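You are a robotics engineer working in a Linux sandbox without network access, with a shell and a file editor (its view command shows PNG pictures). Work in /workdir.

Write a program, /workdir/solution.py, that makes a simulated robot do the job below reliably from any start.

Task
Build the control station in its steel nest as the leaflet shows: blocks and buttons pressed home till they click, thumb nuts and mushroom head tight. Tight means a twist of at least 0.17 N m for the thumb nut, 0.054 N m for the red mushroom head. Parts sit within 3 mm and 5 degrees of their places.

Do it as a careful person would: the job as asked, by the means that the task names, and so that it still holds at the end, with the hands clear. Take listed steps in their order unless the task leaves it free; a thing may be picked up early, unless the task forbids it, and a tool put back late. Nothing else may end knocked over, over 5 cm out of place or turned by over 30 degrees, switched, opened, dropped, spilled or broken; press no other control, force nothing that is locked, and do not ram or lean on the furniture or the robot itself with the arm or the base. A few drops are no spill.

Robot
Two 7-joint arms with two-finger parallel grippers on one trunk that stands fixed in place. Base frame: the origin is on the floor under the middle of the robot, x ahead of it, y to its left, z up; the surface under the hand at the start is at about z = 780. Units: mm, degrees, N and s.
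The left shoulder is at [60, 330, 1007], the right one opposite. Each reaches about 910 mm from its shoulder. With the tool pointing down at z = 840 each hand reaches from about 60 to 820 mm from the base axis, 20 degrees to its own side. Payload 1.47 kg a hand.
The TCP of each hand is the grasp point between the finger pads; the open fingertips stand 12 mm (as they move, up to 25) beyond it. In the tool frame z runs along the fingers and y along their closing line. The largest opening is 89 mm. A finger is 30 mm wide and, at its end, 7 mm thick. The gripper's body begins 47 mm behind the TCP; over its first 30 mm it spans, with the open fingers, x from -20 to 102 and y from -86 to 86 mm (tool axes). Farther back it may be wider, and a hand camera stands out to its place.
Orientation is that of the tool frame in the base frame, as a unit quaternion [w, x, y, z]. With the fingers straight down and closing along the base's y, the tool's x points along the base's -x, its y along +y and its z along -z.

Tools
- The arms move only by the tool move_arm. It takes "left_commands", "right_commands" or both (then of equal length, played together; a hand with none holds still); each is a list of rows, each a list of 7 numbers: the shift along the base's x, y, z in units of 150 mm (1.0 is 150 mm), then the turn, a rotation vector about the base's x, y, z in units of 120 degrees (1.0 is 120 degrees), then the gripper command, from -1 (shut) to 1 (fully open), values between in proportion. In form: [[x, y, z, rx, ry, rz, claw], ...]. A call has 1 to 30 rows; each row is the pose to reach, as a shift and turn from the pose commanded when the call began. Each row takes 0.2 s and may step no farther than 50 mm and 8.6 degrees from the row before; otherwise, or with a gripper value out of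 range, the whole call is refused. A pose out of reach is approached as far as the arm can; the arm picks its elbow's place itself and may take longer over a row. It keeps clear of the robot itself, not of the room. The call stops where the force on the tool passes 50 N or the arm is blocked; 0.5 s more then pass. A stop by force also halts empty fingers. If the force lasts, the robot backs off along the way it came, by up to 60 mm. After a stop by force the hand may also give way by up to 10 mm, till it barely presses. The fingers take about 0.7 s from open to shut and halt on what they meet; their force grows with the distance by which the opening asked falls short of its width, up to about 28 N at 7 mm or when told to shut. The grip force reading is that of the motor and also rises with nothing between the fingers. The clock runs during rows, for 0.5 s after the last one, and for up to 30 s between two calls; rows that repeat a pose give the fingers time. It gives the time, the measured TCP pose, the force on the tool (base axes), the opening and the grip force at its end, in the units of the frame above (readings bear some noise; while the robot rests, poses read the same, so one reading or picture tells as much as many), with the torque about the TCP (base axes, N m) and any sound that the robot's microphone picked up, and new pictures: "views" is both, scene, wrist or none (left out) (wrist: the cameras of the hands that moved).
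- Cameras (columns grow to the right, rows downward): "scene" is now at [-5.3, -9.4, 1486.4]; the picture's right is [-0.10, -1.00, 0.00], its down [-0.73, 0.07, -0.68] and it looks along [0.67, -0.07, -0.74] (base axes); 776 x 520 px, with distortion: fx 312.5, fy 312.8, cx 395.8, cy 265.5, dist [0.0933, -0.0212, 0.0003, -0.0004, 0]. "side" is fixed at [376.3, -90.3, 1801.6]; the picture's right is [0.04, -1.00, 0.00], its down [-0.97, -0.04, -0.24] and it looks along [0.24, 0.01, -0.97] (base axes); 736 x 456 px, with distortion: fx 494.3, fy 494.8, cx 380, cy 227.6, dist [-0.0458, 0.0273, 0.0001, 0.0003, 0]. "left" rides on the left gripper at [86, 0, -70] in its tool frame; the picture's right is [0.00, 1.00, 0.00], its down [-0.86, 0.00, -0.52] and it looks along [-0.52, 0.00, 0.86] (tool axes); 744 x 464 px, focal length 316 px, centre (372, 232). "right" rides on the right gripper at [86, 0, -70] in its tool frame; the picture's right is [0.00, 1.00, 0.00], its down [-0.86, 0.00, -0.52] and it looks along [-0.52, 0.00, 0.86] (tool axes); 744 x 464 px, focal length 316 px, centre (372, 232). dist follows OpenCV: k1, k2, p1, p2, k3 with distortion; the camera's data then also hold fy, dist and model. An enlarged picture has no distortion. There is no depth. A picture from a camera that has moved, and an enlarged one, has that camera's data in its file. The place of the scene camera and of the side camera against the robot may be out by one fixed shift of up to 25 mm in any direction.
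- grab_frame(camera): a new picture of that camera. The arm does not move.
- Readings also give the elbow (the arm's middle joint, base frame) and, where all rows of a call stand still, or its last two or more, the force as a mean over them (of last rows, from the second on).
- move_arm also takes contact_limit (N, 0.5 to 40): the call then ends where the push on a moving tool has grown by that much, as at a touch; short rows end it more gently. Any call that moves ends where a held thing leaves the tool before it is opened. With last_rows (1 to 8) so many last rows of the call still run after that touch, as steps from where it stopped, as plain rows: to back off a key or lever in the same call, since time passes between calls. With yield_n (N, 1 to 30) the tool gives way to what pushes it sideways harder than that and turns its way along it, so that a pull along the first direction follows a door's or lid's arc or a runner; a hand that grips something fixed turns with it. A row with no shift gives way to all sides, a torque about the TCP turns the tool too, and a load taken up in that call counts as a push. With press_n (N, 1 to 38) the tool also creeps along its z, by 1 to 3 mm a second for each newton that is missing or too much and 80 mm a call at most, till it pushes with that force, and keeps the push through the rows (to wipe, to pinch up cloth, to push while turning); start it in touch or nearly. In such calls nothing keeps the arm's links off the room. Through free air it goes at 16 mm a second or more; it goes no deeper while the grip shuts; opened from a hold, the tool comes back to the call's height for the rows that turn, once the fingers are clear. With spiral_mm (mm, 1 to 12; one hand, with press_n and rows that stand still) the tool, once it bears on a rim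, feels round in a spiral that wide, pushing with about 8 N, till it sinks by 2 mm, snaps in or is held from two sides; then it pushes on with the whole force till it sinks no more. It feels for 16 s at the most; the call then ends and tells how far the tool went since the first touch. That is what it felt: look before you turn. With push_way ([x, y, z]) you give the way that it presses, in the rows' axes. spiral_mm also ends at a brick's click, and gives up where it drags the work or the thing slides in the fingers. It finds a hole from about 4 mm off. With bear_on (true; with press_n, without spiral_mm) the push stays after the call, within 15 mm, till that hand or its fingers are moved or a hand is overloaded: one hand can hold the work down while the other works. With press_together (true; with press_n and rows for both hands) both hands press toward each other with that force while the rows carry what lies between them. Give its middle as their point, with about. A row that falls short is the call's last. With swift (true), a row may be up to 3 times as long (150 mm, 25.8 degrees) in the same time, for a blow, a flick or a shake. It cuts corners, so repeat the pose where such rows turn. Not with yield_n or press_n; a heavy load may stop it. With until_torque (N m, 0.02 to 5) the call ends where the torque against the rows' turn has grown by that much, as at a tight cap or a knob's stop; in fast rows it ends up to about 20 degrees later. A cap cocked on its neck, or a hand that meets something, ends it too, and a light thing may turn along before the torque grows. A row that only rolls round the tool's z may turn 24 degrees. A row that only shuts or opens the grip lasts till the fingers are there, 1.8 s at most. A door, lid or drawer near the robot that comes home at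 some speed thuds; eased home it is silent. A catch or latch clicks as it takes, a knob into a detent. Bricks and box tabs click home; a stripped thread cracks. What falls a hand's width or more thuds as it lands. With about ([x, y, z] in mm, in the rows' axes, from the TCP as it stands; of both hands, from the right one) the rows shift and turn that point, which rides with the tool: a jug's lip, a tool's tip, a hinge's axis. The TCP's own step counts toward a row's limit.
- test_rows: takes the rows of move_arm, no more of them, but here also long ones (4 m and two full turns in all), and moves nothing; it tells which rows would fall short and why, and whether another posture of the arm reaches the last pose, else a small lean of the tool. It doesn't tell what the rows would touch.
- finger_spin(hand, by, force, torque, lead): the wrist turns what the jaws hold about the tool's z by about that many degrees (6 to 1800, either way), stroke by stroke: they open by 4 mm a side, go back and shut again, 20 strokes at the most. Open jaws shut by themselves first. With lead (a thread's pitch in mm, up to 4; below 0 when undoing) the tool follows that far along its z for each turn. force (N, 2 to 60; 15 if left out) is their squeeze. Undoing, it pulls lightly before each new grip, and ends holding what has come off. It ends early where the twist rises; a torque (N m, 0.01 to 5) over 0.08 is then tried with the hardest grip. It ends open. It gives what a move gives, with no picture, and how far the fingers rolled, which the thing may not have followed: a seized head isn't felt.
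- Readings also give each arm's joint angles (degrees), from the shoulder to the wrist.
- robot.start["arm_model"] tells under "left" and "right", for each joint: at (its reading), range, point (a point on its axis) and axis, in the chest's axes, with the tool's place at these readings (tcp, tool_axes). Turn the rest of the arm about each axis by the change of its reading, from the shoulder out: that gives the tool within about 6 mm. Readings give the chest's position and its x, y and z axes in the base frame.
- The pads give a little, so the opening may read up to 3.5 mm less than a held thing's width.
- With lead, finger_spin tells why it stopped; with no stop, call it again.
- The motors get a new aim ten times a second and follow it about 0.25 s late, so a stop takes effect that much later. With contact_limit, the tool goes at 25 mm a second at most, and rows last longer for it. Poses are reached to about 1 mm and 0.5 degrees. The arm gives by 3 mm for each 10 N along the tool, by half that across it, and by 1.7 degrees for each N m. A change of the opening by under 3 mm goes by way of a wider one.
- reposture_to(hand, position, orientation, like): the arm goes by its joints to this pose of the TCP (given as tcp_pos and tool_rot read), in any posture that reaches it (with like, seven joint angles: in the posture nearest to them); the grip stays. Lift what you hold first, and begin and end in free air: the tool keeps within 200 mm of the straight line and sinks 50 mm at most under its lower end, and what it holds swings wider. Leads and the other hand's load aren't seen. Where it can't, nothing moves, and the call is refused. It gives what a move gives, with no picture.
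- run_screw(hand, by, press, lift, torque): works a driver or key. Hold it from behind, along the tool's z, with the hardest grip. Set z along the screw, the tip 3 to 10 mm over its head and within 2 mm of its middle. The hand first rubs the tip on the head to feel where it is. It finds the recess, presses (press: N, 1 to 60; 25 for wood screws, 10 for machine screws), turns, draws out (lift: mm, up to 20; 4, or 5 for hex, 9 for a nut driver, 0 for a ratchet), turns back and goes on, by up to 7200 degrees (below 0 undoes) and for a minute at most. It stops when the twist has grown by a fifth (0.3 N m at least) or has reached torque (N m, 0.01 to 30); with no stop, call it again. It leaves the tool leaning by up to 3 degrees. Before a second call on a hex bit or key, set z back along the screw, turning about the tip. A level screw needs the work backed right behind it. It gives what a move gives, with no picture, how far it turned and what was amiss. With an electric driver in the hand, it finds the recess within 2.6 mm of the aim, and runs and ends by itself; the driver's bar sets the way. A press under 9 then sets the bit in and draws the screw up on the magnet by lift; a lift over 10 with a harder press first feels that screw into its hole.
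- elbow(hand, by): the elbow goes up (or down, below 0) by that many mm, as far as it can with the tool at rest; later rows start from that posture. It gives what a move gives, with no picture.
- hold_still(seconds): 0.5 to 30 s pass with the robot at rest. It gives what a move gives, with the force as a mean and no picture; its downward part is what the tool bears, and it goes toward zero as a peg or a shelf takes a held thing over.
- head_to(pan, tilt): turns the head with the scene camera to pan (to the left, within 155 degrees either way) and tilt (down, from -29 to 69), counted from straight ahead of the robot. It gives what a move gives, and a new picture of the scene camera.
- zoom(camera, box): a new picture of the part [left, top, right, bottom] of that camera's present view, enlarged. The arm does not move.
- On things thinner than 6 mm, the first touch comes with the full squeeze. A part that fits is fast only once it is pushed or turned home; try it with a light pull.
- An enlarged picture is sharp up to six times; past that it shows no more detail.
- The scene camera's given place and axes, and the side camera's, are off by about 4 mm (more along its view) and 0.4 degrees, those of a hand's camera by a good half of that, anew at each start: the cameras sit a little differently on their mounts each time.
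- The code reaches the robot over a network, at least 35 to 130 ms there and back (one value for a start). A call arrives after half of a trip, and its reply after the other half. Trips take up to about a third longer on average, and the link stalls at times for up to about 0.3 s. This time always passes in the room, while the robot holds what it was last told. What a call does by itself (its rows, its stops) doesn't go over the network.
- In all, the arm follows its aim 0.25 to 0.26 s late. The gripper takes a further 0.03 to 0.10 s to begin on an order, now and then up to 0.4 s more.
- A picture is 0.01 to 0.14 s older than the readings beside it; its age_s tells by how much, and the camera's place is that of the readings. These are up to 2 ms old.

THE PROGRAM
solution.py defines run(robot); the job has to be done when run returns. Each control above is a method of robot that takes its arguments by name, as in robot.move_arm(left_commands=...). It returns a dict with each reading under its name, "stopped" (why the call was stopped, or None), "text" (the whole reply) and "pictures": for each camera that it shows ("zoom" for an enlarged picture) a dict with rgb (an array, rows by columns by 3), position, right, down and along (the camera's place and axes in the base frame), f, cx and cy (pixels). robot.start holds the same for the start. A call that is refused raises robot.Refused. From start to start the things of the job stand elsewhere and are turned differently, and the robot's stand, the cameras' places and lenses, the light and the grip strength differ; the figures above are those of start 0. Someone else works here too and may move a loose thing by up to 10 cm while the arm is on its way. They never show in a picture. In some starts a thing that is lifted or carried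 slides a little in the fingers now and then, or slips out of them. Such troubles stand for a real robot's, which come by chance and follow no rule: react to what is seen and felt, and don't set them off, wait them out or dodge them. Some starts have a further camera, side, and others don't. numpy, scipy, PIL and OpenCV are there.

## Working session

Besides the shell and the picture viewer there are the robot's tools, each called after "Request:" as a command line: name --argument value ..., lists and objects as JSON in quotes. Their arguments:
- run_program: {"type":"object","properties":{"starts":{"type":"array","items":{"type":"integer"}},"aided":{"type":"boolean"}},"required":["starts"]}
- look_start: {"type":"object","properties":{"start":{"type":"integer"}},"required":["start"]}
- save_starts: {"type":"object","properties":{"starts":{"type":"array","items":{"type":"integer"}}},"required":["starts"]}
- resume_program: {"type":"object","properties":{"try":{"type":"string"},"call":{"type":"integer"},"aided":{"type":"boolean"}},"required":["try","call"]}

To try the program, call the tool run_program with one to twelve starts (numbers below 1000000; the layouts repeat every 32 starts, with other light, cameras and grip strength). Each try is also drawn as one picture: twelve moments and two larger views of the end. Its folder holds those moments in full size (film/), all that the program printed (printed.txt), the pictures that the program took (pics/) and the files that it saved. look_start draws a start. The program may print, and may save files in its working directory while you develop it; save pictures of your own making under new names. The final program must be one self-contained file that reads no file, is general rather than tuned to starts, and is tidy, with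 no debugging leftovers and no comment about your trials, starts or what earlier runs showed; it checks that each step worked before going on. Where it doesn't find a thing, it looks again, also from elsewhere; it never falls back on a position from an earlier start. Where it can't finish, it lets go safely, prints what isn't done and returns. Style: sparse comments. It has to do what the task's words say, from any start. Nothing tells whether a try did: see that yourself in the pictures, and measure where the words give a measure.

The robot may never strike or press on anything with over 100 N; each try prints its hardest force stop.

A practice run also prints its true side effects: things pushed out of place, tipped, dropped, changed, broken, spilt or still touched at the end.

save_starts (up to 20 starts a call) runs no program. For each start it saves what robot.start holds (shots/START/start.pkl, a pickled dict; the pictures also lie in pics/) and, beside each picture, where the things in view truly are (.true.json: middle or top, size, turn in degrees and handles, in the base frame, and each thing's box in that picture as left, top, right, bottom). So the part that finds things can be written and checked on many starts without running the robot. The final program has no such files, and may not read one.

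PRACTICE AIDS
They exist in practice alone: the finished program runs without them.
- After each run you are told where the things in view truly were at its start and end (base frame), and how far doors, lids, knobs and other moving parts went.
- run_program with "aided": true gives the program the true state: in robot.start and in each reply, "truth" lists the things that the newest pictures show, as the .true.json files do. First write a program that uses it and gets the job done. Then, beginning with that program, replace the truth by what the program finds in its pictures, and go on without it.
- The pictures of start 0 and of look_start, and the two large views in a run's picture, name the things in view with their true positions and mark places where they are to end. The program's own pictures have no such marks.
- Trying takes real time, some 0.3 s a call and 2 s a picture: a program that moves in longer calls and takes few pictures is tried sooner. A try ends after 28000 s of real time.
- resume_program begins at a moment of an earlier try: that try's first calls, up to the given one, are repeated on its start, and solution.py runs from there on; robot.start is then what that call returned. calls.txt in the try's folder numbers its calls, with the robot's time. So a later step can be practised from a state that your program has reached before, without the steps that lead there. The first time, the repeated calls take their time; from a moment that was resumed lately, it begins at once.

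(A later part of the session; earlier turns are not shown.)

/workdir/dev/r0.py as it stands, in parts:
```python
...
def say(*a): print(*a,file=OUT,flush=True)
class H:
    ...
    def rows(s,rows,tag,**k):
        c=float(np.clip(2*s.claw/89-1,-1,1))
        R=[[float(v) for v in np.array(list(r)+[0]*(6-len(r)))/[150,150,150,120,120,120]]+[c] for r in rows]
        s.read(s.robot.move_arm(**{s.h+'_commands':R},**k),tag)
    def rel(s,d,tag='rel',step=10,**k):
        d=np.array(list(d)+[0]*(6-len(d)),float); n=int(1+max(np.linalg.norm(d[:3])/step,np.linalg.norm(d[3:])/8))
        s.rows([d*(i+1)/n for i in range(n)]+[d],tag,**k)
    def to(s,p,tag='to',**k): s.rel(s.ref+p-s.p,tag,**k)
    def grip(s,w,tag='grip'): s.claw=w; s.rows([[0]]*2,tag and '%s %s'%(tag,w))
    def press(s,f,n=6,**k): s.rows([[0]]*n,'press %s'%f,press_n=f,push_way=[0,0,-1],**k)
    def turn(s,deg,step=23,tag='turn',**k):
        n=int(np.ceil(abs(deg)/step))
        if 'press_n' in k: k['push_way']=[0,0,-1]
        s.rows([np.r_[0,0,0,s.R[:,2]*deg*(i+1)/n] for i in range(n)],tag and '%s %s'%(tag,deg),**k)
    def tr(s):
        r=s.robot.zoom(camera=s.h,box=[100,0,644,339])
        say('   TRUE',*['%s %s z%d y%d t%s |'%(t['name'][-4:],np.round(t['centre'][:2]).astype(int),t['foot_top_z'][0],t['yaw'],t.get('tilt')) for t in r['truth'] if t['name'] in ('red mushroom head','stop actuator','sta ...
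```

```bash
cd /workdir; for r in 019 020 021 022; do echo "== $r"; cut -c1-150 runs/${r}_start4/log.txt | head -70; done
```

```text
== 019
== 020
start 0.5 0.3 12.2 F 0.4 -0.3 -0.2 T -0.04 0.04 0.06 w 39.6 j 3.4
grip 43.5 0.5 0.5 12.9 F -0.5 0.1 0.6 T 0.0 0.01 0.0 w 43.5 j 3.4
   TRUE over [443  27] z820 y-81 t0 | ator [450 -14] z832 y-50 t0 | head [313  -3] z784 y-16 t177 |
grip 52 0.5 0.5 12.9 F 0.3 -0.7 -0.8 T 0.0 0.0 -0.01 w 51.7 j 3.4
rel 1.1 -0.2 42.9 F -0.2 -0.7 -0.2 T 0.03 0.01 0.03 w 51.7 j 2.7
grip 0 1.1 -0.2 42.8 F -0.3 0.1 -0.2 T 0.02 -0.02 -0.02 w 0.0 j 2.7
to 0.3 0.8 27.8 F 0.0 0.5 -0.4 T -0.01 0.01 -0.01 w 0.0 j 3.1
   TRUE over [443  27] z820 y-81 t0 | ator [450 -14] z832 y-50 t0 | head [312  14] z780 y1 t180 |
press 2 -0.2 0.7 21.7 F 0.1 0.6 0.0 T 0.01 0.03 0.0 w 0.0 j 3.3
press 4 -0.2 0.7 7.4 F 0.5 0.0 -0.6 T -0.02 -0.04 -0.02 w 0.0 j 3.6
press 7 0.2 0.6 3.6 F -1.9 -2.6 6.1 T -0.07 0.02 -0.01 w 0.0 j 3.7
press 10 0.3 0.6 3.5 F -4.8 -3.7 11.7 T -0.07 0.06 0.02 w 0.0 j 3.7
press 14 0.4 0.6 3.5 F -6.1 -3.7 13.1 T -0.09 0.14 0.0 w 0.0 j 3.7
press 4 0.3 0.6 3.6 F -1.4 -0.8 4.6 T -0.01 0.04 -0.02 w 0.0 j 3.7
   TRUE over [443  27] z820 y-81 t0 | ator [450 -14] z832 y-50 t0 | head [312  14] z780 y1 t180 |
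press 1 0.2 0.6 3.7 F 0.9 -0.3 0.8 T -0.01 0.01 0.0 w 0.0 j 3.7
rel -0.1 0.6 9.1 F 0.1 -0.4 0.1 T -0.01 0.0 0.01 w 0.0 j 3.5
turn -140 -0.7 1.0 9.4 F -1.0 0.5 -0.2 T -0.02 -0.02 0.02 w 0.0 j -134.1
press 5 0.2 1.1 3.6 F -2.0 -2.1 6.3 T 0.0 0.06 0.01 w 0.0 j -133.6
turn 70 0.7 0.8 3.6 F -1.0 -0.7 6.4 T -0.07 0.07 0.01 w 0.0 j -65.0
turn 70 0.3 0.9 3.7 F -1.8 -0.2 7.0 T -0.05 0.02 0.02 w 0.0 j 4.0
turn 70 0.3 0.6 3.7 F -0.4 -0.7 4.7 T -0.03 -0.01 -0.01 w 0.0 j 72.8
turn 70 0.1 0.7 3.7 F -0.9 -0.7 5.1 T -0.03 -0.01 0.0 w 0.0 j 142.2
press 1 -0.1 0.5 3.7 F 0.6 -0.2 1.3 T -0.02 0.02 0.0 w 0.0 j 141.9
rel -0.3 0.7 9.2 F -0.6 0.7 -0.1 T 0.01 0.0 0.0 w 0.0 j 141.8
   TRUE over [443  27] z820 y-81 t0 | ator [450 -14] z832 y-50 t0 | head [312  14] z780 y1 t180 |
press 5 0.2 0.8 3.5 F -0.2 -1.0 4.1 T -0.04 -0.03 -0.01 w 0.0 j -134.1
turn 70 0.1 0.8 3.6 F 0.4 -0.4 4.0 T -0.05 0.0 0.03 w 0.0 j -65.3
turn 70 0.4 1.0 3.6 F 0.8 -1.3 6.8 T 0.0 0.03 0.02 w 0.0 j 3.8
turn 70 0.6 0.7 3.6 F 0.4 -1.5 5.5 T -0.04 0.0 -0.01 w 0.0 j 72.6
turn 70 0.0 0.9 3.6 F -1.5 -0.6 4.4 T 0.0 0.02 -0.01 w 0.0 j 142.1
press 1 -0.3 0.6 3.7 F -0.1 0.5 -0.3 T -0.02 -0.02 -0.03 w 0.0 j 141.7
rel -0.3 0.5 8.6 F 0.8 0.6 1.0 T -0.02 -0.01 0.0 w 0.0 j 141.6
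   TRUE over [443  27] z820 y-81 t0 | ator [450 -14] z832 y-50 t0 | head [312  14] z780 y1 t180 |
press 5 0.2 1.3 3.8 F -2.1 -1.3 5.3 T -0.05 0.09 0.01 w 0.0 j -133.8
turn 70 0.6 1.4 3.9 F 0.6 0.0 4.1 T -0.01 0.01 0.03 w 0.0 j -65.5
turn 70 0.1 1.1 3.8 F 0.1 -0.5 5.4 T 0.02 0.0 0.0 w 0.0 j 4.0
turn 70 0.1 0.8 3.8 F -0.6 -1.3 4.4 T -0.02 0.02 0.07 w 0.0 j 72.8
turn 70 0.0 1.2 3.7 F -0.8 -0.5 6.2 T -0.05 0.03 0.0 w 0.0 j 141.6
press 1 -0.1 1.1 3.8 F 0.6 -0.8 0.6 T -0.01 -0.01 -0.01 w 0.0 j 141.3
rel -0.2 1.1 10.3 F 0.1 0.2 -0.6 T 0.0 0.01 0.03 w 0.0 j 141.2
   TRUE over [443  27] z820 y-81 t0 | ator [450 -14] z832 y-50 t0 | head [312  14] z780 y1 t180 |
press 5 0.0 0.8 3.6 F -2.2 -1.1 5.6 T -0.05 0.02 0.04 w 0.0 j -135.1
turn 70 1.0 0.7 4.0 F -0.1 -2.1 7.3 T -0.04 0.02 0.05 w 0.0 j -65.4
turn 70 0.6 0.3 4.0 F 1.1 -2.2 5.4 T -0.01 -0.07 0.0 w 0.0 j 3.4
turn 70 0.5 0.9 4.1 F -0.1 -0.5 5.6 T -0.04 0.04 0.01 w 0.0 j 72.7
turn 70 -0.1 0.8 3.7 F 0.2 -0.9 5.5 T -0.03 0.03 0.01 w 0.0 j 141.8
press 1 -0.1 0.9 4.1 F -0.3 0.3 0.6 T 0.0 -0.01 0.03 w 0.0 j 141.5
rel -0.3 0.8 9.6 F 0.0 -0.1 0.0 T 0.0 -0.01 0.0 w 0.0 j 141.5
   TRUE over [443  27] z820 y-81 t0 | ator [450 -14] z832 y-50 t0 | head [312  14] z780 y1 t180 |
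== 021
start 0.5 0.3 12.2 F 0.4 -0.3 -0.2 T -0.04 0.04 0.06 w 39.6 j 3.4
rel -0.3 0.1 12.4 F -0.5 0.4 -0.6 T -0.01 -0.02 0.02 w 39.6 j 3.4
   TRUE over [444  26] z820 y-81 t0 | ator [450 -15] z832 y-50 t0 | head [450 -15] z873 y121 t2 |
down -0.6 0.3 12.4 F -0.3 -0.3 -0.3 T 0.0 0.01 -0.03 w 39.6 j 3.4
down -0.6 0.3 12.5 F -0.1 1.1 -0.4 T -0.03 -0.01 0.03 w 39.6 j 3.4
down -0.1 0.5 11.9 F 0.0 1.0 0.0 T 0.01 -0.01 -0.01 w 39.6 j 3.4
down -0.1 0.5 11.9 F -0.3 0.6 -0.8 T -0.01 0.01 -0.01 w 39.6 j 3.4
down -0.1 0.5 11.9 F -0.5 0.3 0.3 T -0.01 0.01 0.04 w 39.6 j 3.4
down 0.0 0.5 10.8 F 0.2 -0.8 0.1 T 0.01 -0.04 0.02 w 39.6 j 3.5
down 0.0 0.6 10.8 F 0.4 -0.4 -1.0 T 0.0 -0.03 -0.03 w 39.6 j 3.5
down -0.1 0.4 9.5 F 0.3 0.0 0.4 T -0.02 0.02 0.0 w 39.6 j 3.5
down -0.1 0.4 9.5 F 0.7 0.2 -0.2 T 0.01 0.01 0.0 w 39.6 j 3.5
down -0.1 0.4 9.5 F 0.2 -0.1 0.2 T -0.01 -0.01 0.0 w 39.6 j 3.5
down -0.1 0.5 9.5 F 0.6 -0.3 -0.5 T -0.02 0.01 0.03 w 39.6 j 3.5
down -0.1 0.4 9.5 F 0.1 -0.6 -0.3 T 0.02 -0.03 0.0 w 39.6 j 3.5
down -0.2 0.1 8.8 F 0.7 -0.2 -0.6 T 0.0 -0.04 0.02 w 39.6 j 3.5
down -0.2 0.2 8.8 F -0.1 0.2 0.4 T -0.02 0.0 0.0 w 39.6 j 3.5
down -0.2 0.2 8.8 F 1.0 -0.1 0.1 T 0.0 -0.01 0.0 w 39.6 j 3.5
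down 0.2 0.4 8.0 F -0.2 -0.4 -0.1 T -0.01 -0.04 0.0 w 39.6 j 3.6 heard: pop
   TRUE over [443  27] z820 y-81 t0 | ator [449 -14] z833 y-50 t1 | head [450 -15] z868 y120 t1 |
still 0.2 0.4 8.0 F -0.4 0.3 0.4 T -0.02 -0.02 -0.01 w 39.6 j 3.6
still 0.2 0.4 8.0 F -0.4 -0.8 0.4 T 0.03 -0.03 0.02 w 39.6 j 3.6
still 0.2 0.4 8.0 F 0.5 0.1 0.6 T -0.01 0.01 0.03 w 39.6 j 3.6
press 3 0.6 0.5 7.6 F -0.5 0.1 2.6 T -0.05 0.01 0.01 w 39.6 j 3.6
   TRUE over [443  27] z820 y-81 t0 | ator [450 -14] z833 y-50 t1 | head [450 -14] z868 y120 t1 |
up 0.6 0.5 7.6 F -0.5 0.1 1.9 T -0.05 -0.02 -0.01 w 39.6 j 3.6
up 0.6 0.5 7.6 F -0.7 -0.4 2.8 T -0.05 0.0 0.0 w 39.6 j 3.6
up 0.6 0.5 7.9 F 0.0 0.0 1.4 T -0.01 0.0 -0.02 w 39.6 j 3.6
up 0.6 0.4 8.0 F -0.2 -0.7 0.4 T -0.02 0.02 -0.03 w 39.6 j 3.5
up 0.6 0.5 8.0 F -0.5 0.2 0.2 T 0.0 0.01 0.0 w 39.6 j 3.5
up 0.4 0.2 8.9 F -0.1 -0.3 -1.0 T 0.0 0.03 0.03 w 39.6 j 3.5
up 0.4 0.2 8.9 F -0.1 0.6 -0.4 T -0.01 -0.02 -0.01 w 39.6 j 3.5
up 0.2 0.3 9.8 F -0.1 -0.1 -0.1 T 0.03 -0.01 0.04 w 39.6 j 3.5
up 0.3 0.2 10.7 F 0.9 0.9 -0.9 T -0.02 -0.01 -0.02 w 39.6 j 3.4
up 0.3 0.2 10.6 F -0.2 0.1 -0.2 T -0.02 0.02 -0.03 w 39.6 j 3.4
   TRUE over [443  27] z820 y-81 t0 | ator [450 -14] z836 y-50 t1 | head [450 -15] z871 y120 t1 |
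press 3 0.4 0.6 7.4 F -0.3 -0.7 3.9 T -0.06 0.04 0.0 w 39.6 j 3.6
press 6 0.6 0.9 6.5 F 0.2 -1.3 6.6 T -0.11 -0.07 0.0 w 39.6 j 3.9
   TRUE over [443  27] z820 y-81 t0 | ator [450 -14] z832 y-50 t1 | head [451 -14] z867 y120 t1 |
== 022
start 0.5 0.3 12.2 F 0.4 -0.3 -0.2 T -0.04 0.04 0.06 w 39.6 j 3.4
to 3.2 -3.8 -11.2 F -0.5 -7.1 16.5 T -0.54 -0.02 -0.02 w 40.9 j 4.9
to 3.5 -3.5 -12.8 F -2.5 -17.6 30.3 T -0.95 0.0 -0.17 w 42.9 j 6.4
grip 0 1.5 2.0 -9.6 F -6.1 -11.6 33.5 T -0.22 0.31 -0.04 w 17.6 j 4.8
   TRUE over [443  27] z820 y-81 t0 | ator [450 -14] z832 y-50 t0 | head [341 -14] z780 y120 t0 |
twist 1 1.3 1.6 -9.6 F -6.4 -12.1 35.3 T -0.15 0.37 0.03 w 17.6 j 12.4
twist 2 1.4 1.6 -9.6 F -5.7 -13.8 35.4 T -0.2 0.33 0.06 w 17.6 j 20.4
twist 3 1.5 1.5 -9.6 F -7.3 -13.0 34.3 T -0.2 0.27 0.09 w 17.6 j 28.2
twist 4 1.6 1.3 -9.3 F -5.7 -13.2 33.4 T -0.12 0.31 0.05 w 17.6 j 36.0
twist 5 1.9 1.2 -9.3 F -4.8 -12.0 34.0 T -0.24 0.19 0.05 w 17.2 j 43.7
twist 6 1.8 1.0 -9.3 F -5.6 -12.6 33.8 T -0.28 0.26 0.08 w 17.5 j 51.3
   TRUE over [444  27] z820 y-81 t0 | ator [450 -14] z832 y-69 t0 | head [341 -14] z780 y120 t0 |
back 4.1 3.9 -9.2 F 1.4 -6.1 30.0 T -0.15 0.24 -0.05 w 17.0 j 4.7
   TRUE over [443  27] z820 y-81 t0 | ator [450 -14] z832 y-59 t0 | head [341 -14] z780 y120 t0 |
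bend across 1 3.9 3.9 -9.2 F 0.8 -5.9 30.9 T -0.12 0.39 0.09 w 17.0 j 4.8
bend across 2 3.5 3.9 -9.4 F 0.6 -7.3 30.7 T -0.03 0.48 -0.03 w 17.0 j 4.8
bend across 3 3.2 3.8 -9.2 F 0.7 -6.8 30.6 T 0.04 0.54 0.08 w 17.0 j 5.5
bend across 4 3.0 3.7 -9.1 F 1.4 -6.6 30.8 T -0.01 0.53 -0.03 w 17.0 j 5.3
bend across 5 2.3 3.6 -8.8 F 1.3 -7.3 32.8 T 0.03 0.56 0.06 w 17.0 j 6.3
bend across 6 2.1 3.4 -8.7 F 0.8 -7.4 31.5 T 0.01 0.56 0.01 w 17.0 j 6.2
bend across 7 1.8 3.7 -8.4 F 0.9 -7.2 32.8 T -0.01 0.6 -0.04 w 17.0 j 6.8
bend across 8 1.6 3.7 -8.3 F 1.5 -7.4 32.0 T -0.02 0.62 0.1 w 17.0 j 7.5
   TRUE over [443  27] z820 y-81 t0 | ator [450 -14] z832 y-59 t0 | head [341 -14] z780 y120 t0 |
back 3.7 4.0 -8.9 F 0.6 -4.8 31.0 T -0.2 0.12 0.08 w 17.0 j 5.2
   TRUE over [443  27] z820 y-81 t0 | ator [450 -14] z832 y-59 t0 | head [341 -14] z780 y120 t0 |
bend along 1 3.8 3.9 -9.0 F 1.6 -6.1 30.1 T -0.21 0.14 -0.01 w 17.0 j 4.3
bend along 2 3.8 3.6 -9.0 F 1.3 -4.6 30.7 T -0.37 0.09 -0.03 w 17.0 j 4.0
bend along 3 3.8 3.5 -9.0 F 0.7 -5.2 31.1 T -0.53 0.02 0.09 w 17.0 j 3.7
bend along 4 3.5 3.1 -9.1 F 1.5 -3.4 28.2 T -0.64 -0.07 0.08 w 17.0 j 2.7
bend along 5 3.5 2.8 -8.9 F 1.3 -3.0 29.3 T -0.71 -0.01 0.05 w 17.0 j 2.2
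bend along 6 3.7 2.6 -8.8 F -0.7 -3.5 31.2 T -0.7 -0.02 -0.01 w 17.0 j 1.0
bend along 7 3.8 2.5 -8.6 F -0.7 -3.9 30.0 T -0.71 0.0 0.06 w 17.0 j 0.4
bend along 8 3.8 2.3 -8.5 F -1.2 -4.2 30.6 T -0.7 -0.01 0.07 w 17.0 j -0.1
   TRUE over [443  27] z820 y-81 t0 | ator [450 -14] z832 y-59 t0 | head [341 -14] z780 y120 t0 |
back 3.8 4.1 -9.3 F 0.2 -7.3 30.9 T -0.15 0.29 -0.04 w 17.0 j 4.8
   TRUE over [443  27] z820 y-81 t0 | ator [450 -14] z832 y-59 t0 | head [341 -14] z780 y120 t0 |
pull 3 3.7 4.1 -9.2 F 3.1 -2.9 25.9 T -0.12 0.18 -0.06 w 17.0 j 4.8
   TRUE over [443  27] z820 y-81 t0 | ator [450 -14] z832 y-59 t0 | head [341 -14] z780 y120 t0 |
back 3.7 4.1 -9.3 F 1.0 -6.0 30.8 T -0.18 0.2 -0.04 w 17.0 j 4.7
pull 6 3.6 4.1 -9.2 F 4.9 -3.3 21.7 T -0.09 0.11 -0.01 w 17.0 j 4.8
   TRUE over [443  27] z820 y-81 t0 | ator [450 -14] z832 y-59 t0 | head [341 -14] z780 y120 t0 |
back 3.7 4.1 -9.3 F -1.3 -6.9 31.2 T -0.14 0.3 -0.01 w 17.0 j 4.7
pull 12 2.4 3.7 -9.2 F 5.3 -0.9 10.8 T -0.03 0.0 -0.02 w 17.0 j 4.7
   TRUE over [442  27] z820 y-81 t0 | ator [449 -15] z832 y-59 t0 | head [341 -14] z780 y120 t0 |
back 2.8 3.9 -9.4 F -0.9 -8.3 30.8 T -0.22 0.34 0.07 w 17.0 j 4.6cut: runs/019_start4/log.txt: No such file or directory
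```

```bash
cd /workdir; cat > /tmp/x.py <<'E'
def run(robot):
    h=H(robot); h.rel([-0.9,0.3,0],'')
    while h.p[2]-h.ref[2]>9.1: h.rows([[0,0,-0.3]]*4,'')
    h.grip(43.5)
    h.grip(52,''); h.rel([0,0,30],''); h.grip(0,'')
    h.to([0,0,28],''); h.to([0,0,28],''); h.turn(-140,tag='')
    h.press(2.5,8); h.turn(280,press_n=2.5); h.rel([0,0,8],''); h.tr(); h.turn(-280,tag='')
    h.grip(50,''); z=7
    for sq in (38.7,37,0,0,0,0,0,0,0,0,0,0):
        h.to([0,0.2,z],''); h.to([0,0.2,z]); h.grip(sq)
        if h.pops: 
            h.grip(0,''); h.press(12,8); h.turn(280,press_n=12,until_torque=0.09); tight=h.r['stopped']; h.press(1,8)
        else:
            for i in range(4):
                h.turn(70,until_torque=0.09); tight=h.r['stopped']
                if h.pops or tight: break
        z=max(0,min(z-0.9,h.p[2]-h.ref[2]))
        h.grip(50,''); h.tr(); h.turn(-135-h.j,tag='')
        if tight and z<1.5: break
    if h.pops:
        h.grip(0)
        for f in (3,6,10,15,20):
            h.press(f,8)
            if h.snaps: break
        h.press(1,8)
    else: h.grip(0)
    h.rel([0,0,5],step=2); h.tr(); h.rel([0,0,-5],step=2); h.grip(50); h.tr()
E
cat dev/r0.py /tmp/x.py > solution.py
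```

```text
(no output)
```

Request:
resume_program --try "018_start4" --call 358 --aided true

```text
start 4: the program ran to its end; ended at 736 s after 117 calls; force stops 0; side effects: none; picture: runs/028_start4/film.png
truly, at the start (base frame, mm): steel nest middle [443.0, 27.0, 789.0], turned -81.0 degrees; station box middle [489.0, 307.0, 817.0], turned -88.0 degrees; cable gland middle [643.0, 439.0, 794.0], turned -1.0 degrees; cable gland middle [543.0, 14.0, 790.0], turned -156.0 degrees; station cover middle [579.0, 311.0, 795.0], turned -88.0 degrees; green contact block middle [735.0, -170.0, 797.0], turned -146.0 degrees; blue lamp block middle [642.0, -332.0, 801.0], turned -44.0 degrees; red contact block middle [729.0, -75.0, 797.0], turned -179.0 degrees; thumb nut middle [665.0, -61.0, 788.0], turned 12.0 degrees; thumb nut middle [658.0, -3.0, 788.0], turned -58.0 degrees; green run button middle [661.0, -196.0, 797.0], turned -144.0 degrees; blue pilot lens middle [716.0, -10.0, 795.0], turned -101.0 degrees; stop actuator middle [540.0, -178.0, 803.0], turned -94.0 degrees; red mushroom head middle [605.0, -200.0, 795.0], turned 99.0 degrees; button tray middle [558.0, -255.0, 787.0], turned -90.0 degrees; orange wooden block middle [474.0, -482.0, 802.0], turned -13.0 degrees
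truly, at the end (base frame, mm): steel nest middle [443.0, 27.0, 789.0], turned -81.0 degrees; station box middle [442.0, 28.0, 823.0], turned -82.0 degrees; cable gland middle [643.0, 439.0, 794.0], turned -1.0 degrees; cable gland middle [543.0, 14.0, 790.0], turned -156.0 degrees; station cover middle [443.0, 27.0, 831.0], turned -81.0 degrees; green contact block middle [735.0, -170.0, 797.0], turned -146.0 degrees; blue lamp block middle [642.0, -332.0, 801.0], turned -44.0 degrees; red contact block middle [729.0, -75.0, 797.0], turned -179.0 degrees; thumb nut middle [431.0, 107.0, 850.0], turned 16.0 degrees; thumb nut middle [454.0, -51.0, 850.0], turned -71.0 degrees; green run button middle [661.0, -196.0, 797.0], turned -144.0 degrees; blue pilot lens middle [716.0, -10.0, 795.0], turned -101.0 degrees; stop actuator middle [449.0, -14.0, 852.0], turned -116.0 degrees; red mushroom head middle [449.0, -14.0, 873.0], turned 60.0 degrees; button tray middle [558.0, -255.0, 787.0], turned -90.0 degrees; target sheet middle [774.0, 66.0, 780.0]
```

```bash
cd /workdir; cut -c1-170 runs/028_start4/log.txt
```

```text
start 0.5 0.3 12.2 F 0.4 -0.3 -0.2 T -0.04 0.04 0.06 w 39.6 j 3.4
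grip 43.5 0.1 0.2 8.4 F 0.4 -0.2 0.5 T -0.03 -0.02 -0.03 w 43.8 j 3.5
press 2.5 -0.1 0.7 23.5 F -1.1 -0.5 3.0 T -0.03 0.02 0.0 w 0.0 j -135.1
turn 280 0.1 0.0 22.7 F 0.1 -0.3 2.2 T -0.06 0.01 0.0 w 0.0 j 141.6
   TRUE over [443  27] z820 y-81 t0 | ator [450 -15] z832 y-50 t0 | head [450 -15] z867 y-141 t0 |
to -0.1 0.0 6.3 F 0.4 0.9 -0.6 T 0.0 0.0 0.01 w 50.6 j -135.0
grip 38.7 -0.1 0.2 6.4 F 1.0 -0.1 -0.1 T 0.01 -0.02 0.01 w 39.8 j -135.0
turn 70 -0.4 0.2 6.5 F -0.6 -0.5 -1.7 T -0.02 0.07 0.02 w 39.8 j -66.1
turn 70 0.0 0.5 6.6 F 0.2 0.1 -0.2 T -0.02 -0.04 0.01 w 39.8 j 2.5
turn 70 -0.2 0.2 6.4 F 0.1 -0.2 -0.1 T 0.0 -0.05 0.03 w 39.8 j 71.9
turn 70 0.2 0.0 6.3 F -0.5 -0.2 -0.2 T -0.03 0.01 0.03 w 39.8 j 140.9
   TRUE over [443  26] z820 y-81 t0 | ator [450 -15] z832 y-50 t0 | head [450 -15] z866 y-59 t0 |
to -0.5 0.5 6.0 F -0.8 0.2 0.4 T 0.0 0.05 -0.01 w 50.1 j -130.9
grip 37 -0.5 0.4 6.1 F 0.3 -0.3 0.1 T 0.01 0.03 -0.01 w 39.8 j -130.9
turn 70 0.0 0.6 6.0 F 0.2 0.2 -0.1 T 0.0 -0.02 0.02 w 39.8 j -62.0 heard: pop
   TRUE over [443  27] z820 y-81 t0 | ator [449 -15] z832 y-87 t0 | head [449 -15] z866 y-129 t0 |
to -0.7 0.7 5.3 F 0.1 -1.3 0.3 T 0.02 0.01 0.0 w 50.2 j -133.5
grip 0 -0.7 0.6 5.4 F 0.1 -0.3 0.4 T 0.01 0.03 0.0 w 40.0 j -133.5
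press 12 0.6 1.3 5.4 F -3.2 -2.1 12.1 T -0.12 0.1 -0.01 w 40.0 j -133.2
turn 280 1.1 1.1 3.7 F -0.8 -1.4 10.2 T -0.04 -0.06 0.0 w 40.0 j 142.6
press 1 -0.8 0.7 3.8 F 0.5 1.1 0.4 T 0.03 -0.05 0.05 w 40.0 j 142.4
   TRUE over [443  27] z820 y-81 t0 | ator [449 -14] z832 y-88 t0 | head [449 -14] z865 y-49 t0 |
to -0.5 -0.6 4.1 F -0.2 -0.6 0.2 T -0.02 -0.02 -0.02 w 49.8 j -131.2
grip 0 -0.4 -0.3 4.3 F -0.6 -0.2 2.2 T -0.01 0.01 0.02 w 39.8 j -131.1
press 12 0.5 0.5 4.1 F -1.4 -2.3 12.3 T -0.11 0.03 -0.01 w 39.8 j -130.8
turn 280 0.7 1.0 1.6 F -2.2 -2.1 12.3 T -0.08 -0.01 0.0 w 39.8 j 144.5
press 1 -0.2 -0.1 2.0 F 0.9 1.0 1.2 T 0.02 -0.03 0.03 w 39.8 j 144.5
   TRUE over [443  27] z820 y-81 t0 | ator [449 -15] z832 y-91 t0 | head [449 -15] z864 y32 t0 |
to -0.1 0.2 1.6 F 0.1 -0.2 -0.3 T -0.03 0.01 -0.05 w 50.1 j -130.3
grip 0 0.3 0.3 1.8 F 0.3 -0.4 0.7 T -0.01 0.02 0.01 w 39.6 j -130.3
press 12 1.4 1.5 1.5 F -1.2 -1.8 11.3 T -0.07 0.11 0.02 w 39.6 j -130.1
turn 280 1.4 2.4 -0.3 F -3.1 1.1 9.4 T 0.01 0.02 -0.01 w 39.6 j 145.2
press 1 0.1 0.4 0.0 F 0.2 -0.2 0.5 T 0.01 -0.02 0.0 w 39.6 j 145.2
   TRUE over [443  27] z820 y-81 t0 | ator [449 -15] z832 y-92 t0 | head [449 -15] z863 y112 t0 |
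to 0.1 0.1 -0.3 F -0.3 0.4 -0.4 T 0.0 -0.01 0.0 w 50.0 j -129.5
grip 0 0.1 0.2 -0.2 F 0.0 -0.5 0.7 T -0.02 -0.01 -0.01 w 39.8 j -129.5
press 12 1.5 1.4 -0.4 F -2.8 -1.2 11.6 T -0.04 0.07 -0.02 w 39.3 j -129.3
turn 280 1.0 1.8 -2.5 F -4.1 -0.8 11.9 T -0.06 0.07 0.02 w 39.3 j 145.4
press 1 0.1 0.3 -2.1 F 0.0 0.6 0.8 T 0.02 0.01 -0.01 w 39.3 j 145.4
   TRUE over [443  27] z820 y-81 t0 | ator [450 -15] z832 y-93 t0 | head [450 -15] z862 y-170 t0 |
to -0.2 0.4 0.4 F -0.3 -0.3 -0.6 T 0.02 -0.01 0.01 w 50.6 j -130.4
grip 0 -0.2 0.7 0.9 F 0.0 0.6 2.3 T 0.04 -0.02 -0.02 w 40.1 j -129.9
press 12 0.4 1.0 0.8 F -1.1 -1.7 11.1 T -0.03 0.04 -0.03 w 40.1 j -129.9
turn 280 0.6 1.2 -1.6 F -2.5 -1.3 11.3 T -0.06 0.07 0.04 w 39.7 j 145.3
press 1 -0.5 0.1 -1.0 F -0.7 -1.0 0.2 T -0.02 -0.03 -0.04 w 39.7 j 145.3
   TRUE over [443  27] z820 y-81 t0 | ator [450 -15] z832 y-94 t0 | head [450 -15] z861 y-90 t0 |
to -0.4 0.5 0.2 F 0.3 -0.1 1.0 T 0.0 -0.03 0.0 w 49.7 j -129.6
grip 0 -0.3 0.5 0.3 F -0.4 -0.4 -0.3 T 0.01 -0.02 0.02 w 39.5 j -129.6
press 12 0.8 1.4 0.0 F -4.4 -3.5 12.2 T -0.14 0.06 -0.01 w 39.5 j -129.2
turn 280 0.7 1.3 -2.2 F -0.1 0.3 0.0 T 0.01 -0.02 -0.01 w 39.5 j 83.0 stopped in row 11 (right hand): the torque grew by the amount asked; the commanded pose is now the m
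press 1 0.7 1.3 -2.2 F -0.5 0.0 0.2 T 0.02 -0.01 -0.02 w 39.5 j 83.0
   TRUE over [443  27] z820 y-81 t0 | ator [450 -14] z832 y-119 t0 | head [450 -14] z860 y57 t0 |
grip 0 0.2 1.4 -3.3 F 0.6 -0.1 0.2 T -0.03 -0.03 0.01 w 39.5 j -131.2
press 3 0.3 1.5 -3.3 F -2.1 -1.6 4.0 T -0.05 0.02 -0.04 w 39.5 j -131.1
press 6 0.4 1.5 -3.3 F -2.4 -1.7 5.7 T -0.06 0.05 0.0 w 39.5 j -131.1
press 10 0.9 1.8 -3.4 F -3.4 -3.0 10.6 T -0.05 0.1 -0.02 w 39.5 j -131.0
press 15 1.4 1.8 -4.2 F -3.6 -4.9 15.2 T -0.13 0.05 0.0 w 39.5 j -130.8
press 20 2.5 2.2 -9.5 F -5.3 -3.5 20.5 T -0.29 0.06 -0.04 w 39.1 j -130.0
press 1 0.7 1.5 -9.1 F 0.0 -1.3 0.5 T -0.03 -0.04 0.0 w 39.1 j -130.5
rel 0.3 1.2 -5.4 F -0.1 0.3 0.3 T 0.0 0.02 0.03 w 39.1 j -130.8
   TRUE over [443  27] z820 y-81 t0 | ator [449 -14] z836 y-116 t1 | head [449 -14] z864 y59 t1 |
rel 0.9 1.6 -8.4 F -0.9 -0.3 3.1 T 0.01 0.0 -0.01 w 39.1 j -130.7
grip 50 0.8 1.6 -9.4 F 0.1 0.4 -0.4 T 0.0 -0.01 0.03 w 50.5 j -130.6
   TRUE over [443  27] z820 y-81 t0 | ator [449 -14] z833 y-116 t0 | head [449 -14] z862 y60 t0 |
```

```bash
cd /workdir; cat > /tmp/x.py <<'E'
def run(robot):
    h=H(robot); h.rel([-0.9,0.3,0],'')
    while h.p[2]-h.ref[2]>9.1: h.rows([[0,0,-0.3]]*4,'')
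    h.grip(43.5)
    h.grip(52,''); h.rel([0,0,30],''); h.grip(0,'')
    h.to([0,0,28],''); h.to([0,0,28],''); h.turn(-140,tag='')
    h.press(2.5,8); h.turn(280,press_n=2.5); h.rel([0,0,8],''); h.tr(); h.turn(-280,tag='')
    h.grip(50,''); z=7
    for k in range(10):
        h.to([0,0.2,z],''); h.to([0,0.2,z]); h.grip(39.2); say('gf',h.r['right_grip_force'])
        for i in range(2):
            h.turn(140,until_torque=0.07); tight=h.r['stopped']
            if h.pops or tight: break
        z=max(0,z-0.95)
        h.grip(50,''); h.tr(); h.turn(-135-h.j,tag='')
        if h.pops or tight and z<1.5: break
    if not h.pops:
        for sq in (39.2,38.7,38.2,37.5,36):
            h.to([0,0.2,0],''); h.grip(sq)
            for i in range(4): h.turn(10)
            h.grip(50,''); h.tr()
            if h.pops: break
E
cat dev/r0.py /tmp/x.py > solution.py
```

```text
(no output)
```

Request:
resume_program --try "018_start4" --call 358 --aided true

```text
start 4: the program ran to its end; ended at 725 s after 131 calls; force stops 0; side effects: none; picture: runs/029_start4/film.png
truly, at the start (base frame, mm): steel nest middle [443.0, 27.0, 789.0], turned -81.0 degrees; station box middle [489.0, 307.0, 817.0], turned -88.0 degrees; cable gland middle [643.0, 439.0, 794.0], turned -1.0 degrees; cable gland middle [543.0, 14.0, 790.0], turned -156.0 degrees; station cover middle [579.0, 311.0, 795.0], turned -88.0 degrees; green contact block middle [735.0, -170.0, 797.0], turned -146.0 degrees; blue lamp block middle [642.0, -332.0, 801.0], turned -44.0 degrees; red contact block middle [729.0, -75.0, 797.0], turned -179.0 degrees; thumb nut middle [665.0, -61.0, 788.0], turned 12.0 degrees; thumb nut middle [658.0, -3.0, 788.0], turned -58.0 degrees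; green run button middle [661.0, -196.0, 797.0], turned -144.0 degrees; blue pilot lens middle [716.0, -10.0, 795.0], turned -101.0 degrees; stop actuator middle [540.0, -178.0, 803.0], turned -94.0 degrees; red mushroom head middle [605.0, -200.0, 795.0], turned 99.0 degrees; button tray middle [558.0, -255.0, 787.0], turned -90.0 degrees; orange wooden block middle [474.0, -482.0, 802.0], turned -13.0 degrees
truly, at the end (base frame, mm): steel nest middle [443.0, 27.0, 789.0], turned -81.0 degrees; station box middle [443.0, 27.0, 823.0], turned -82.0 degrees; cable gland middle [643.0, 439.0, 794.0], turned -1.0 degrees; cable gland middle [543.0, 14.0, 790.0], turned -156.0 degrees; station cover middle [443.0, 26.0, 831.0], turned -82.0 degrees; green contact block middle [735.0, -170.0, 797.0], turned -146.0 degrees; blue lamp block middle [642.0, -332.0, 801.0], turned -44.0 degrees; red contact block middle [729.0, -75.0, 797.0], turned -179.0 degrees; thumb nut middle [431.0, 106.0, 850.0], turned 16.0 degrees; thumb nut middle [454.0, -52.0, 850.0], turned -71.0 degrees; green run button middle [661.0, -196.0, 797.0], turned -144.0 degrees; blue pilot lens middle [716.0, -10.0, 795.0], turned -101.0 degrees; stop actuator middle [449.0, -15.0, 851.0], turned -87.0 degrees; red mushroom head middle [449.0, -15.0, 871.0], turned 84.0 degrees; button tray middle [558.0, -255.0, 787.0], turned -90.0 degrees; target sheet middle [774.0, 66.0, 780.0]
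```

```bash
cd /workdir; cut -c1-170 runs/029_start4/log.txt
```

```text
start 0.5 0.3 12.2 F 0.4 -0.3 -0.2 T -0.04 0.04 0.06 w 39.6 j 3.4
grip 43.5 0.1 0.2 8.4 F 0.4 -0.2 0.5 T -0.03 -0.02 -0.03 w 43.8 j 3.5
press 2.5 0.7 0.1 23.5 F -1.1 -0.5 2.9 T -0.03 0.04 0.0 w 0.0 j -135.3
turn 280 0.2 0.6 22.8 F -0.6 -0.3 2.0 T -0.02 0.02 0.0 w 0.0 j 142.1
   TRUE over [443  27] z820 y-81 t0 | ator [450 -15] z832 y-50 t0 | head [450 -15] z867 y-120 t0 |
to 0.5 0.2 7.3 F -0.4 1.0 -0.5 T 0.02 0.03 -0.02 w 50.3 j -135.3
grip 39.2 0.8 0.3 6.0 F -0.5 0.7 -0.8 T 0.04 -0.02 0.01 w 39.8 j -135.2
gf 0.1
turn 140 0.5 0.6 6.4 F -0.1 1.8 0.2 T 0.02 -0.02 0.03 w 39.8 j 2.9
turn 140 0.2 0.6 6.9 F -0.6 -1.1 -0.9 T -0.01 0.02 0.0 w 40.2 j 141.0
   TRUE over [443  27] z820 y-81 t0 | ator [450 -15] z832 y-50 t0 | head [450 -15] z866 y-15 t0 |
to 0.7 -0.4 6.0 F -0.3 0.5 0.4 T 0.01 -0.01 0.02 w 49.8 j -130.7
grip 39.2 0.3 -0.2 5.9 F 2.1 0.0 0.9 T 0.01 0.01 -0.02 w 39.8 j -130.6
gf 1.5
turn 140 0.0 -0.2 4.6 F 1.1 0.0 0.6 T 0.02 -0.02 0.01 w 39.8 j 6.7
turn 140 -0.4 0.1 5.0 F 0.2 -0.3 -2.2 T -0.02 -0.01 0.04 w 39.8 j 145.0
   TRUE over [443  27] z820 y-81 t0 | ator [449 -15] z832 y-50 t0 | head [449 -15] z865 y68 t0 |
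to -1.0 0.3 5.3 F 0.5 -0.2 0.3 T -0.04 0.01 0.01 w 50.3 j -130.7
grip 39.2 -1.0 0.3 5.3 F -0.6 0.7 0.6 T 0.01 0.01 0.0 w 40.1 j -130.7
gf 0.4
turn 140 -0.5 0.2 5.6 F 0.3 -0.9 0.6 T -0.03 0.01 0.0 w 39.5 j 7.0
turn 140 -0.5 0.4 5.6 F 1.3 1.6 -0.3 T 0.01 -0.01 0.0 w 39.9 j 145.0
   TRUE over [443  26] z820 y-81 t0 | ator [449 -16] z832 y-50 t0 | head [449 -16] z864 y163 t0 |
to -0.1 0.4 3.6 F -0.2 0.9 -0.7 T -0.02 -0.01 0.02 w 50.0 j -131.0
grip 39.2 -0.1 0.4 3.6 F -0.4 0.0 0.4 T -0.01 0.02 0.01 w 39.5 j -131.0
gf 2.0
turn 140 -0.4 0.4 3.1 F -0.2 0.4 -1.6 T -0.01 0.03 -0.05 w 39.5 j 7.3
turn 140 -0.5 0.4 2.6 F 0.5 -0.3 -1.9 T -0.02 0.01 0.02 w 39.5 j 145.3
   TRUE over [444  26] z820 y-81 t0 | ator [450 -16] z832 y-50 t0 | head [450 -16] z863 y-116 t0 |
to 0.8 -0.2 3.2 F -1.0 0.1 -0.1 T -0.01 -0.02 0.01 w 50.4 j -130.4
grip 39.2 0.8 -0.2 3.2 F 0.1 0.1 -0.3 T 0.03 0.03 -0.02 w 39.6 j -130.4
gf 0.6
turn 140 1.3 0.4 3.7 F -0.8 0.8 -1.1 T 0.0 0.06 -0.03 w 39.6 j 7.2
turn 140 0.5 -0.5 3.6 F -0.5 0.4 0.2 T -0.03 0.01 0.01 w 39.8 j 145.6
   TRUE over [443  27] z820 y-81 t0 | ator [450 -14] z832 y-50 t0 | head [450 -14] z862 y-18 t0 |
to 0.4 0.5 2.1 F -0.6 -0.6 -0.4 T 0.02 -0.02 0.0 w 50.2 j -129.9
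grip 39.2 0.3 0.5 2.0 F 0.4 0.1 0.1 T 0.0 0.03 -0.01 w 39.3 j -129.9
gf 1.8
turn 140 0.5 0.3 1.7 F -1.6 -0.6 0.5 T -0.02 0.05 -0.05 w 39.3 j 7.4
turn 140 0.4 1.0 1.3 F -0.8 -0.3 -1.3 T 0.03 0.01 0.02 w 39.3 j 144.7
   TRUE over [443  27] z820 y-81 t0 | ator [450 -14] z832 y-50 t0 | head [450 -14] z861 y67 t0 |
to -0.4 0.0 1.4 F 0.1 -0.4 0.0 T 0.01 0.0 0.05 w 50.3 j -131.0
grip 39.2 0.6 0.1 1.6 F 0.7 1.1 -0.9 T 0.0 0.02 0.0 w 39.6 j -131.0
gf 0.8
turn 140 0.5 0.0 0.9 F 0.0 -0.1 -0.1 T 0.0 0.01 -0.01 w 39.6 j 6.2
turn 140 0.5 -0.2 1.0 F 0.0 -0.5 0.1 T -0.01 -0.04 -0.05 w 40.2 j 143.8
   TRUE over [443  27] z820 y-81 t0 | ator [450 -15] z832 y-50 t0 | head [450 -15] z860 y161 t0 |
to 0.2 0.6 0.3 F 0.0 -0.3 0.5 T 0.03 -0.02 -0.02 w 49.6 j -130.0
grip 39.2 0.2 0.5 0.3 F -0.6 0.3 0.4 T 0.01 0.01 0.04 w 39.5 j -130.0
gf 2.9
turn 140 0.2 0.3 0.4 F 0.4 -0.4 1.0 T 0.0 0.03 -0.02 w 39.5 j -81.1 stopped in row 4 (right hand): the torque grew by the amount asked; the commanded pose is now the meas
   TRUE over [443  27] z820 y-81 t0 | ator [450 -15] z832 y-50 t0 | head [450 -15] z860 y127 t0 |
grip 39.2 -1.0 0.0 -0.5 F 0.6 1.2 0.2 T -0.01 0.01 -0.01 w 40.1 j -133.9
turn 10 -0.9 0.0 -0.5 F 0.2 -0.4 0.5 T -0.01 0.02 0.02 w 39.8 j -124.4
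turn 10 -0.1 0.4 -0.2 F 0.2 -0.4 0.1 T -0.04 -0.02 0.01 w 39.8 j -114.0
turn 10 -0.4 0.1 0.1 F -1.4 0.1 -0.7 T -0.03 0.03 0.01 w 40.2 j -104.3
turn 10 -0.6 0.2 0.2 F 0.0 0.2 0.0 T 0.02 0.06 0.0 w 39.7 j -94.7
   TRUE over [443  27] z820 y-82 t0 | ator [449 -15] z832 y-51 t0 | head [449 -15] z860 y125 t0 |
grip 38.7 0.5 0.1 0.0 F -0.3 -1.3 0.3 T 0.01 0.03 -0.04 w 39.8 j -94.7
turn 10 0.5 -0.3 0.0 F 1.0 -1.1 -0.3 T -0.02 0.03 0.04 w 39.8 j -85.3
turn 10 -0.1 0.0 0.0 F -0.3 0.2 0.5 T -0.03 -0.03 -0.03 w 39.8 j -75.3
turn 10 0.6 0.2 0.1 F -0.9 0.2 0.0 T -0.02 -0.01 0.0 w 40.0 j -65.4
turn 10 0.2 0.6 0.1 F -0.9 0.1 -0.3 T 0.01 0.01 0.06 w 40.0 j -55.7
   TRUE over [443  27] z820 y-81 t0 | ator [450 -15] z832 y-54 t0 | head [450 -15] z860 y118 t0 |
grip 38.2 0.2 0.6 0.1 F -1.1 0.1 0.3 T -0.03 0.0 0.02 w 40.1 j -55.2
turn 10 0.3 0.2 0.1 F 0.2 -0.3 -0.3 T 0.01 -0.04 0.02 w 39.7 j -46.0
turn 10 0.0 0.7 0.1 F -1.4 0.9 0.9 T -0.01 -0.03 0.02 w 40.0 j -35.9
turn 10 -0.2 -0.4 -0.2 F 0.0 1.1 0.2 T -0.01 0.01 0.04 w 39.9 j -26.1
turn 10 -0.4 -0.1 -0.5 F -0.7 1.7 0.4 T 0.03 0.01 0.05 w 40.1 j -16.5
   TRUE over [443  26] z820 y-81 t0 | ator [449 -16] z832 y-61 t0 | head [449 -16] z860 y109 t0 |
grip 37.5 0.6 0.1 -0.2 F 0.0 -0.7 -0.5 T -0.04 -0.01 0.04 w 39.9 j -16.3
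turn 10 0.5 0.0 -0.6 F 0.2 -0.4 -0.8 T -0.02 -0.02 0.0 w 39.7 j -6.5
turn 10 0.6 0.3 -0.7 F 0.3 0.0 0.6 T 0.01 0.02 0.06 w 39.7 j 3.6
turn 10 0.7 0.1 -0.6 F -0.6 0.7 0.2 T -0.05 0.02 0.05 w 39.7 j 13.4
turn 10 0.9 1.2 0.1 F 0.1 0.3 -0.1 T 0.03 -0.03 0.07 w 39.7 j 23.3
   TRUE over [443  26] z820 y-81 t0 | ator [449 -16] z832 y-73 t0 | head [449 -16] z860 y98 t0 |
grip 36 -0.1 -0.2 -0.1 F -1.1 0.1 0.0 T -0.03 -0.03 -0.01 w 39.7 j 23.1
turn 10 0.0 -0.3 -0.1 F 0.0 0.9 0.8 T 0.02 -0.02 0.06 w 39.8 j 32.9
turn 10 -0.1 -0.3 -0.1 F 0.3 0.0 0.5 T 0.01 0.02 0.05 w 39.8 j 42.3
turn 10 0.0 -0.3 0.0 F -0.4 0.4 -0.1 T -0.03 -0.02 0.03 w 39.2 j 52.6
turn 10 -0.3 -0.2 -0.1 F -0.4 -0.4 -0.9 T 0.03 0.01 0.04 w 39.6 j 62.0
   TRUE over [443  26] z820 y-82 t0 | ator [449 -15] z832 y-87 t0 | head [449 -15] z860 y84 t0 |
```

```bash
cd /workdir; cat > /tmp/x.py <<'E'
def run(robot):
    h=H(robot); h.rel([-0.5,0,1],''); h.grip(39.0); h.tr(); h.turn(-135,tag='t'); h.tr()
    h.press(1.5,6); h.tr(); h.press(1.5,6)
    h.turn(270,press_n=1.5); h.tr()
    h.grip(50,''); h.turn(-135-h.j,tag=''); z=6.5
    for k in range(10):
        if h.pops: break
        h.to([0,0.2,z],''); h.to([0,0.2,z],''); h.grip(39.0,'')
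        h.turn(280,until_torque=0.06); tight=h.r['stopped']
        z=max(0,z-0.95)
        h.grip(50,''); h.tr(); h.turn(-135-h.j,tag='')
        if tight and z<1.5: break
    if not h.pops:
        for sq,step,lim in ((37,2,0.08),(37,2,0.11),(37,6,0.11),(37,6,0.15),(35,6,0.2),(35,15,0.25),(0,23,0.4),(0,23,1)):
            h.to([0,0.2,0],''); h.grip(sq)
            h.turn(min(step*15,90),step=step,until_torque=lim); say('step',step,'lim',lim); h.tr()
            h.grip(50,''); h.tr(); h.turn(-135-h.j,tag='')
            if h.pops: break
E
cat dev/r0.py /tmp/x.py > solution.py
```

```text
(no output)
```

Request:
resume_program --try "018_start4" --call 358 --aided true

```text
start 4: the program ran to its end; ended at 743 s after 138 calls; force stops 0; side effects: none; picture: runs/030_start4/film.png
truly, at the start (base frame, mm): steel nest middle [443.0, 27.0, 789.0], turned -81.0 degrees; station box middle [489.0, 307.0, 817.0], turned -88.0 degrees; cable gland middle [643.0, 439.0, 794.0], turned -1.0 degrees; cable gland middle [543.0, 14.0, 790.0], turned -156.0 degrees; station cover middle [579.0, 311.0, 795.0], turned -88.0 degrees; green contact block middle [735.0, -170.0, 797.0], turned -146.0 degrees; blue lamp block middle [642.0, -332.0, 801.0], turned -44.0 degrees; red contact block middle [729.0, -75.0, 797.0], turned -179.0 degrees; thumb nut middle [665.0, -61.0, 788.0], turned 12.0 degrees; thumb nut middle [658.0, -3.0, 788.0], turned -58.0 degrees; green run button middle [661.0, -196.0, 797.0], turned -144.0 degrees; blue pilot lens middle [716.0, -10.0, 795.0], turned -101.0 degrees; stop actuator middle [540.0, -178.0, 803.0], turned -94.0 degrees; red mushroom head middle [605.0, -200.0, 795.0], turned 99.0 degrees; button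 tray middle [558.0, -255.0, 787.0], turned -90.0 degrees; orange wooden block middle [474.0, -482.0, 802.0], turned -13.0 degrees
truly, at the end (base frame, mm): steel nest middle [443.0, 27.0, 789.0], turned -81.0 degrees; station box middle [443.0, 27.0, 823.0], turned -82.0 degrees; cable gland middle [643.0, 439.0, 794.0], turned -1.0 degrees; cable gland middle [543.0, 14.0, 790.0], turned -156.0 degrees; station cover middle [443.0, 26.0, 831.0], turned -82.0 degrees; green contact block middle [735.0, -170.0, 797.0], turned -146.0 degrees; blue lamp block middle [642.0, -332.0, 801.0], turned -44.0 degrees; red contact block middle [729.0, -75.0, 797.0], turned -179.0 degrees; thumb nut middle [431.0, 106.0, 850.0], turned 16.0 degrees; thumb nut middle [454.0, -52.0, 850.0], turned -71.0 degrees; green run button middle [661.0, -196.0, 797.0], turned -144.0 degrees; blue pilot lens middle [716.0, -10.0, 795.0], turned -101.0 degrees; stop actuator middle [449.0, -15.0, 851.0], turned -55.0 degrees; red mushroom head middle [443.0, 27.0, 845.0], turned -179.0 degrees; button tray middle [558.0, -255.0, 787.0], turned -90.0 degrees; target sheet middle [774.0, 66.0, 780.0]
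```

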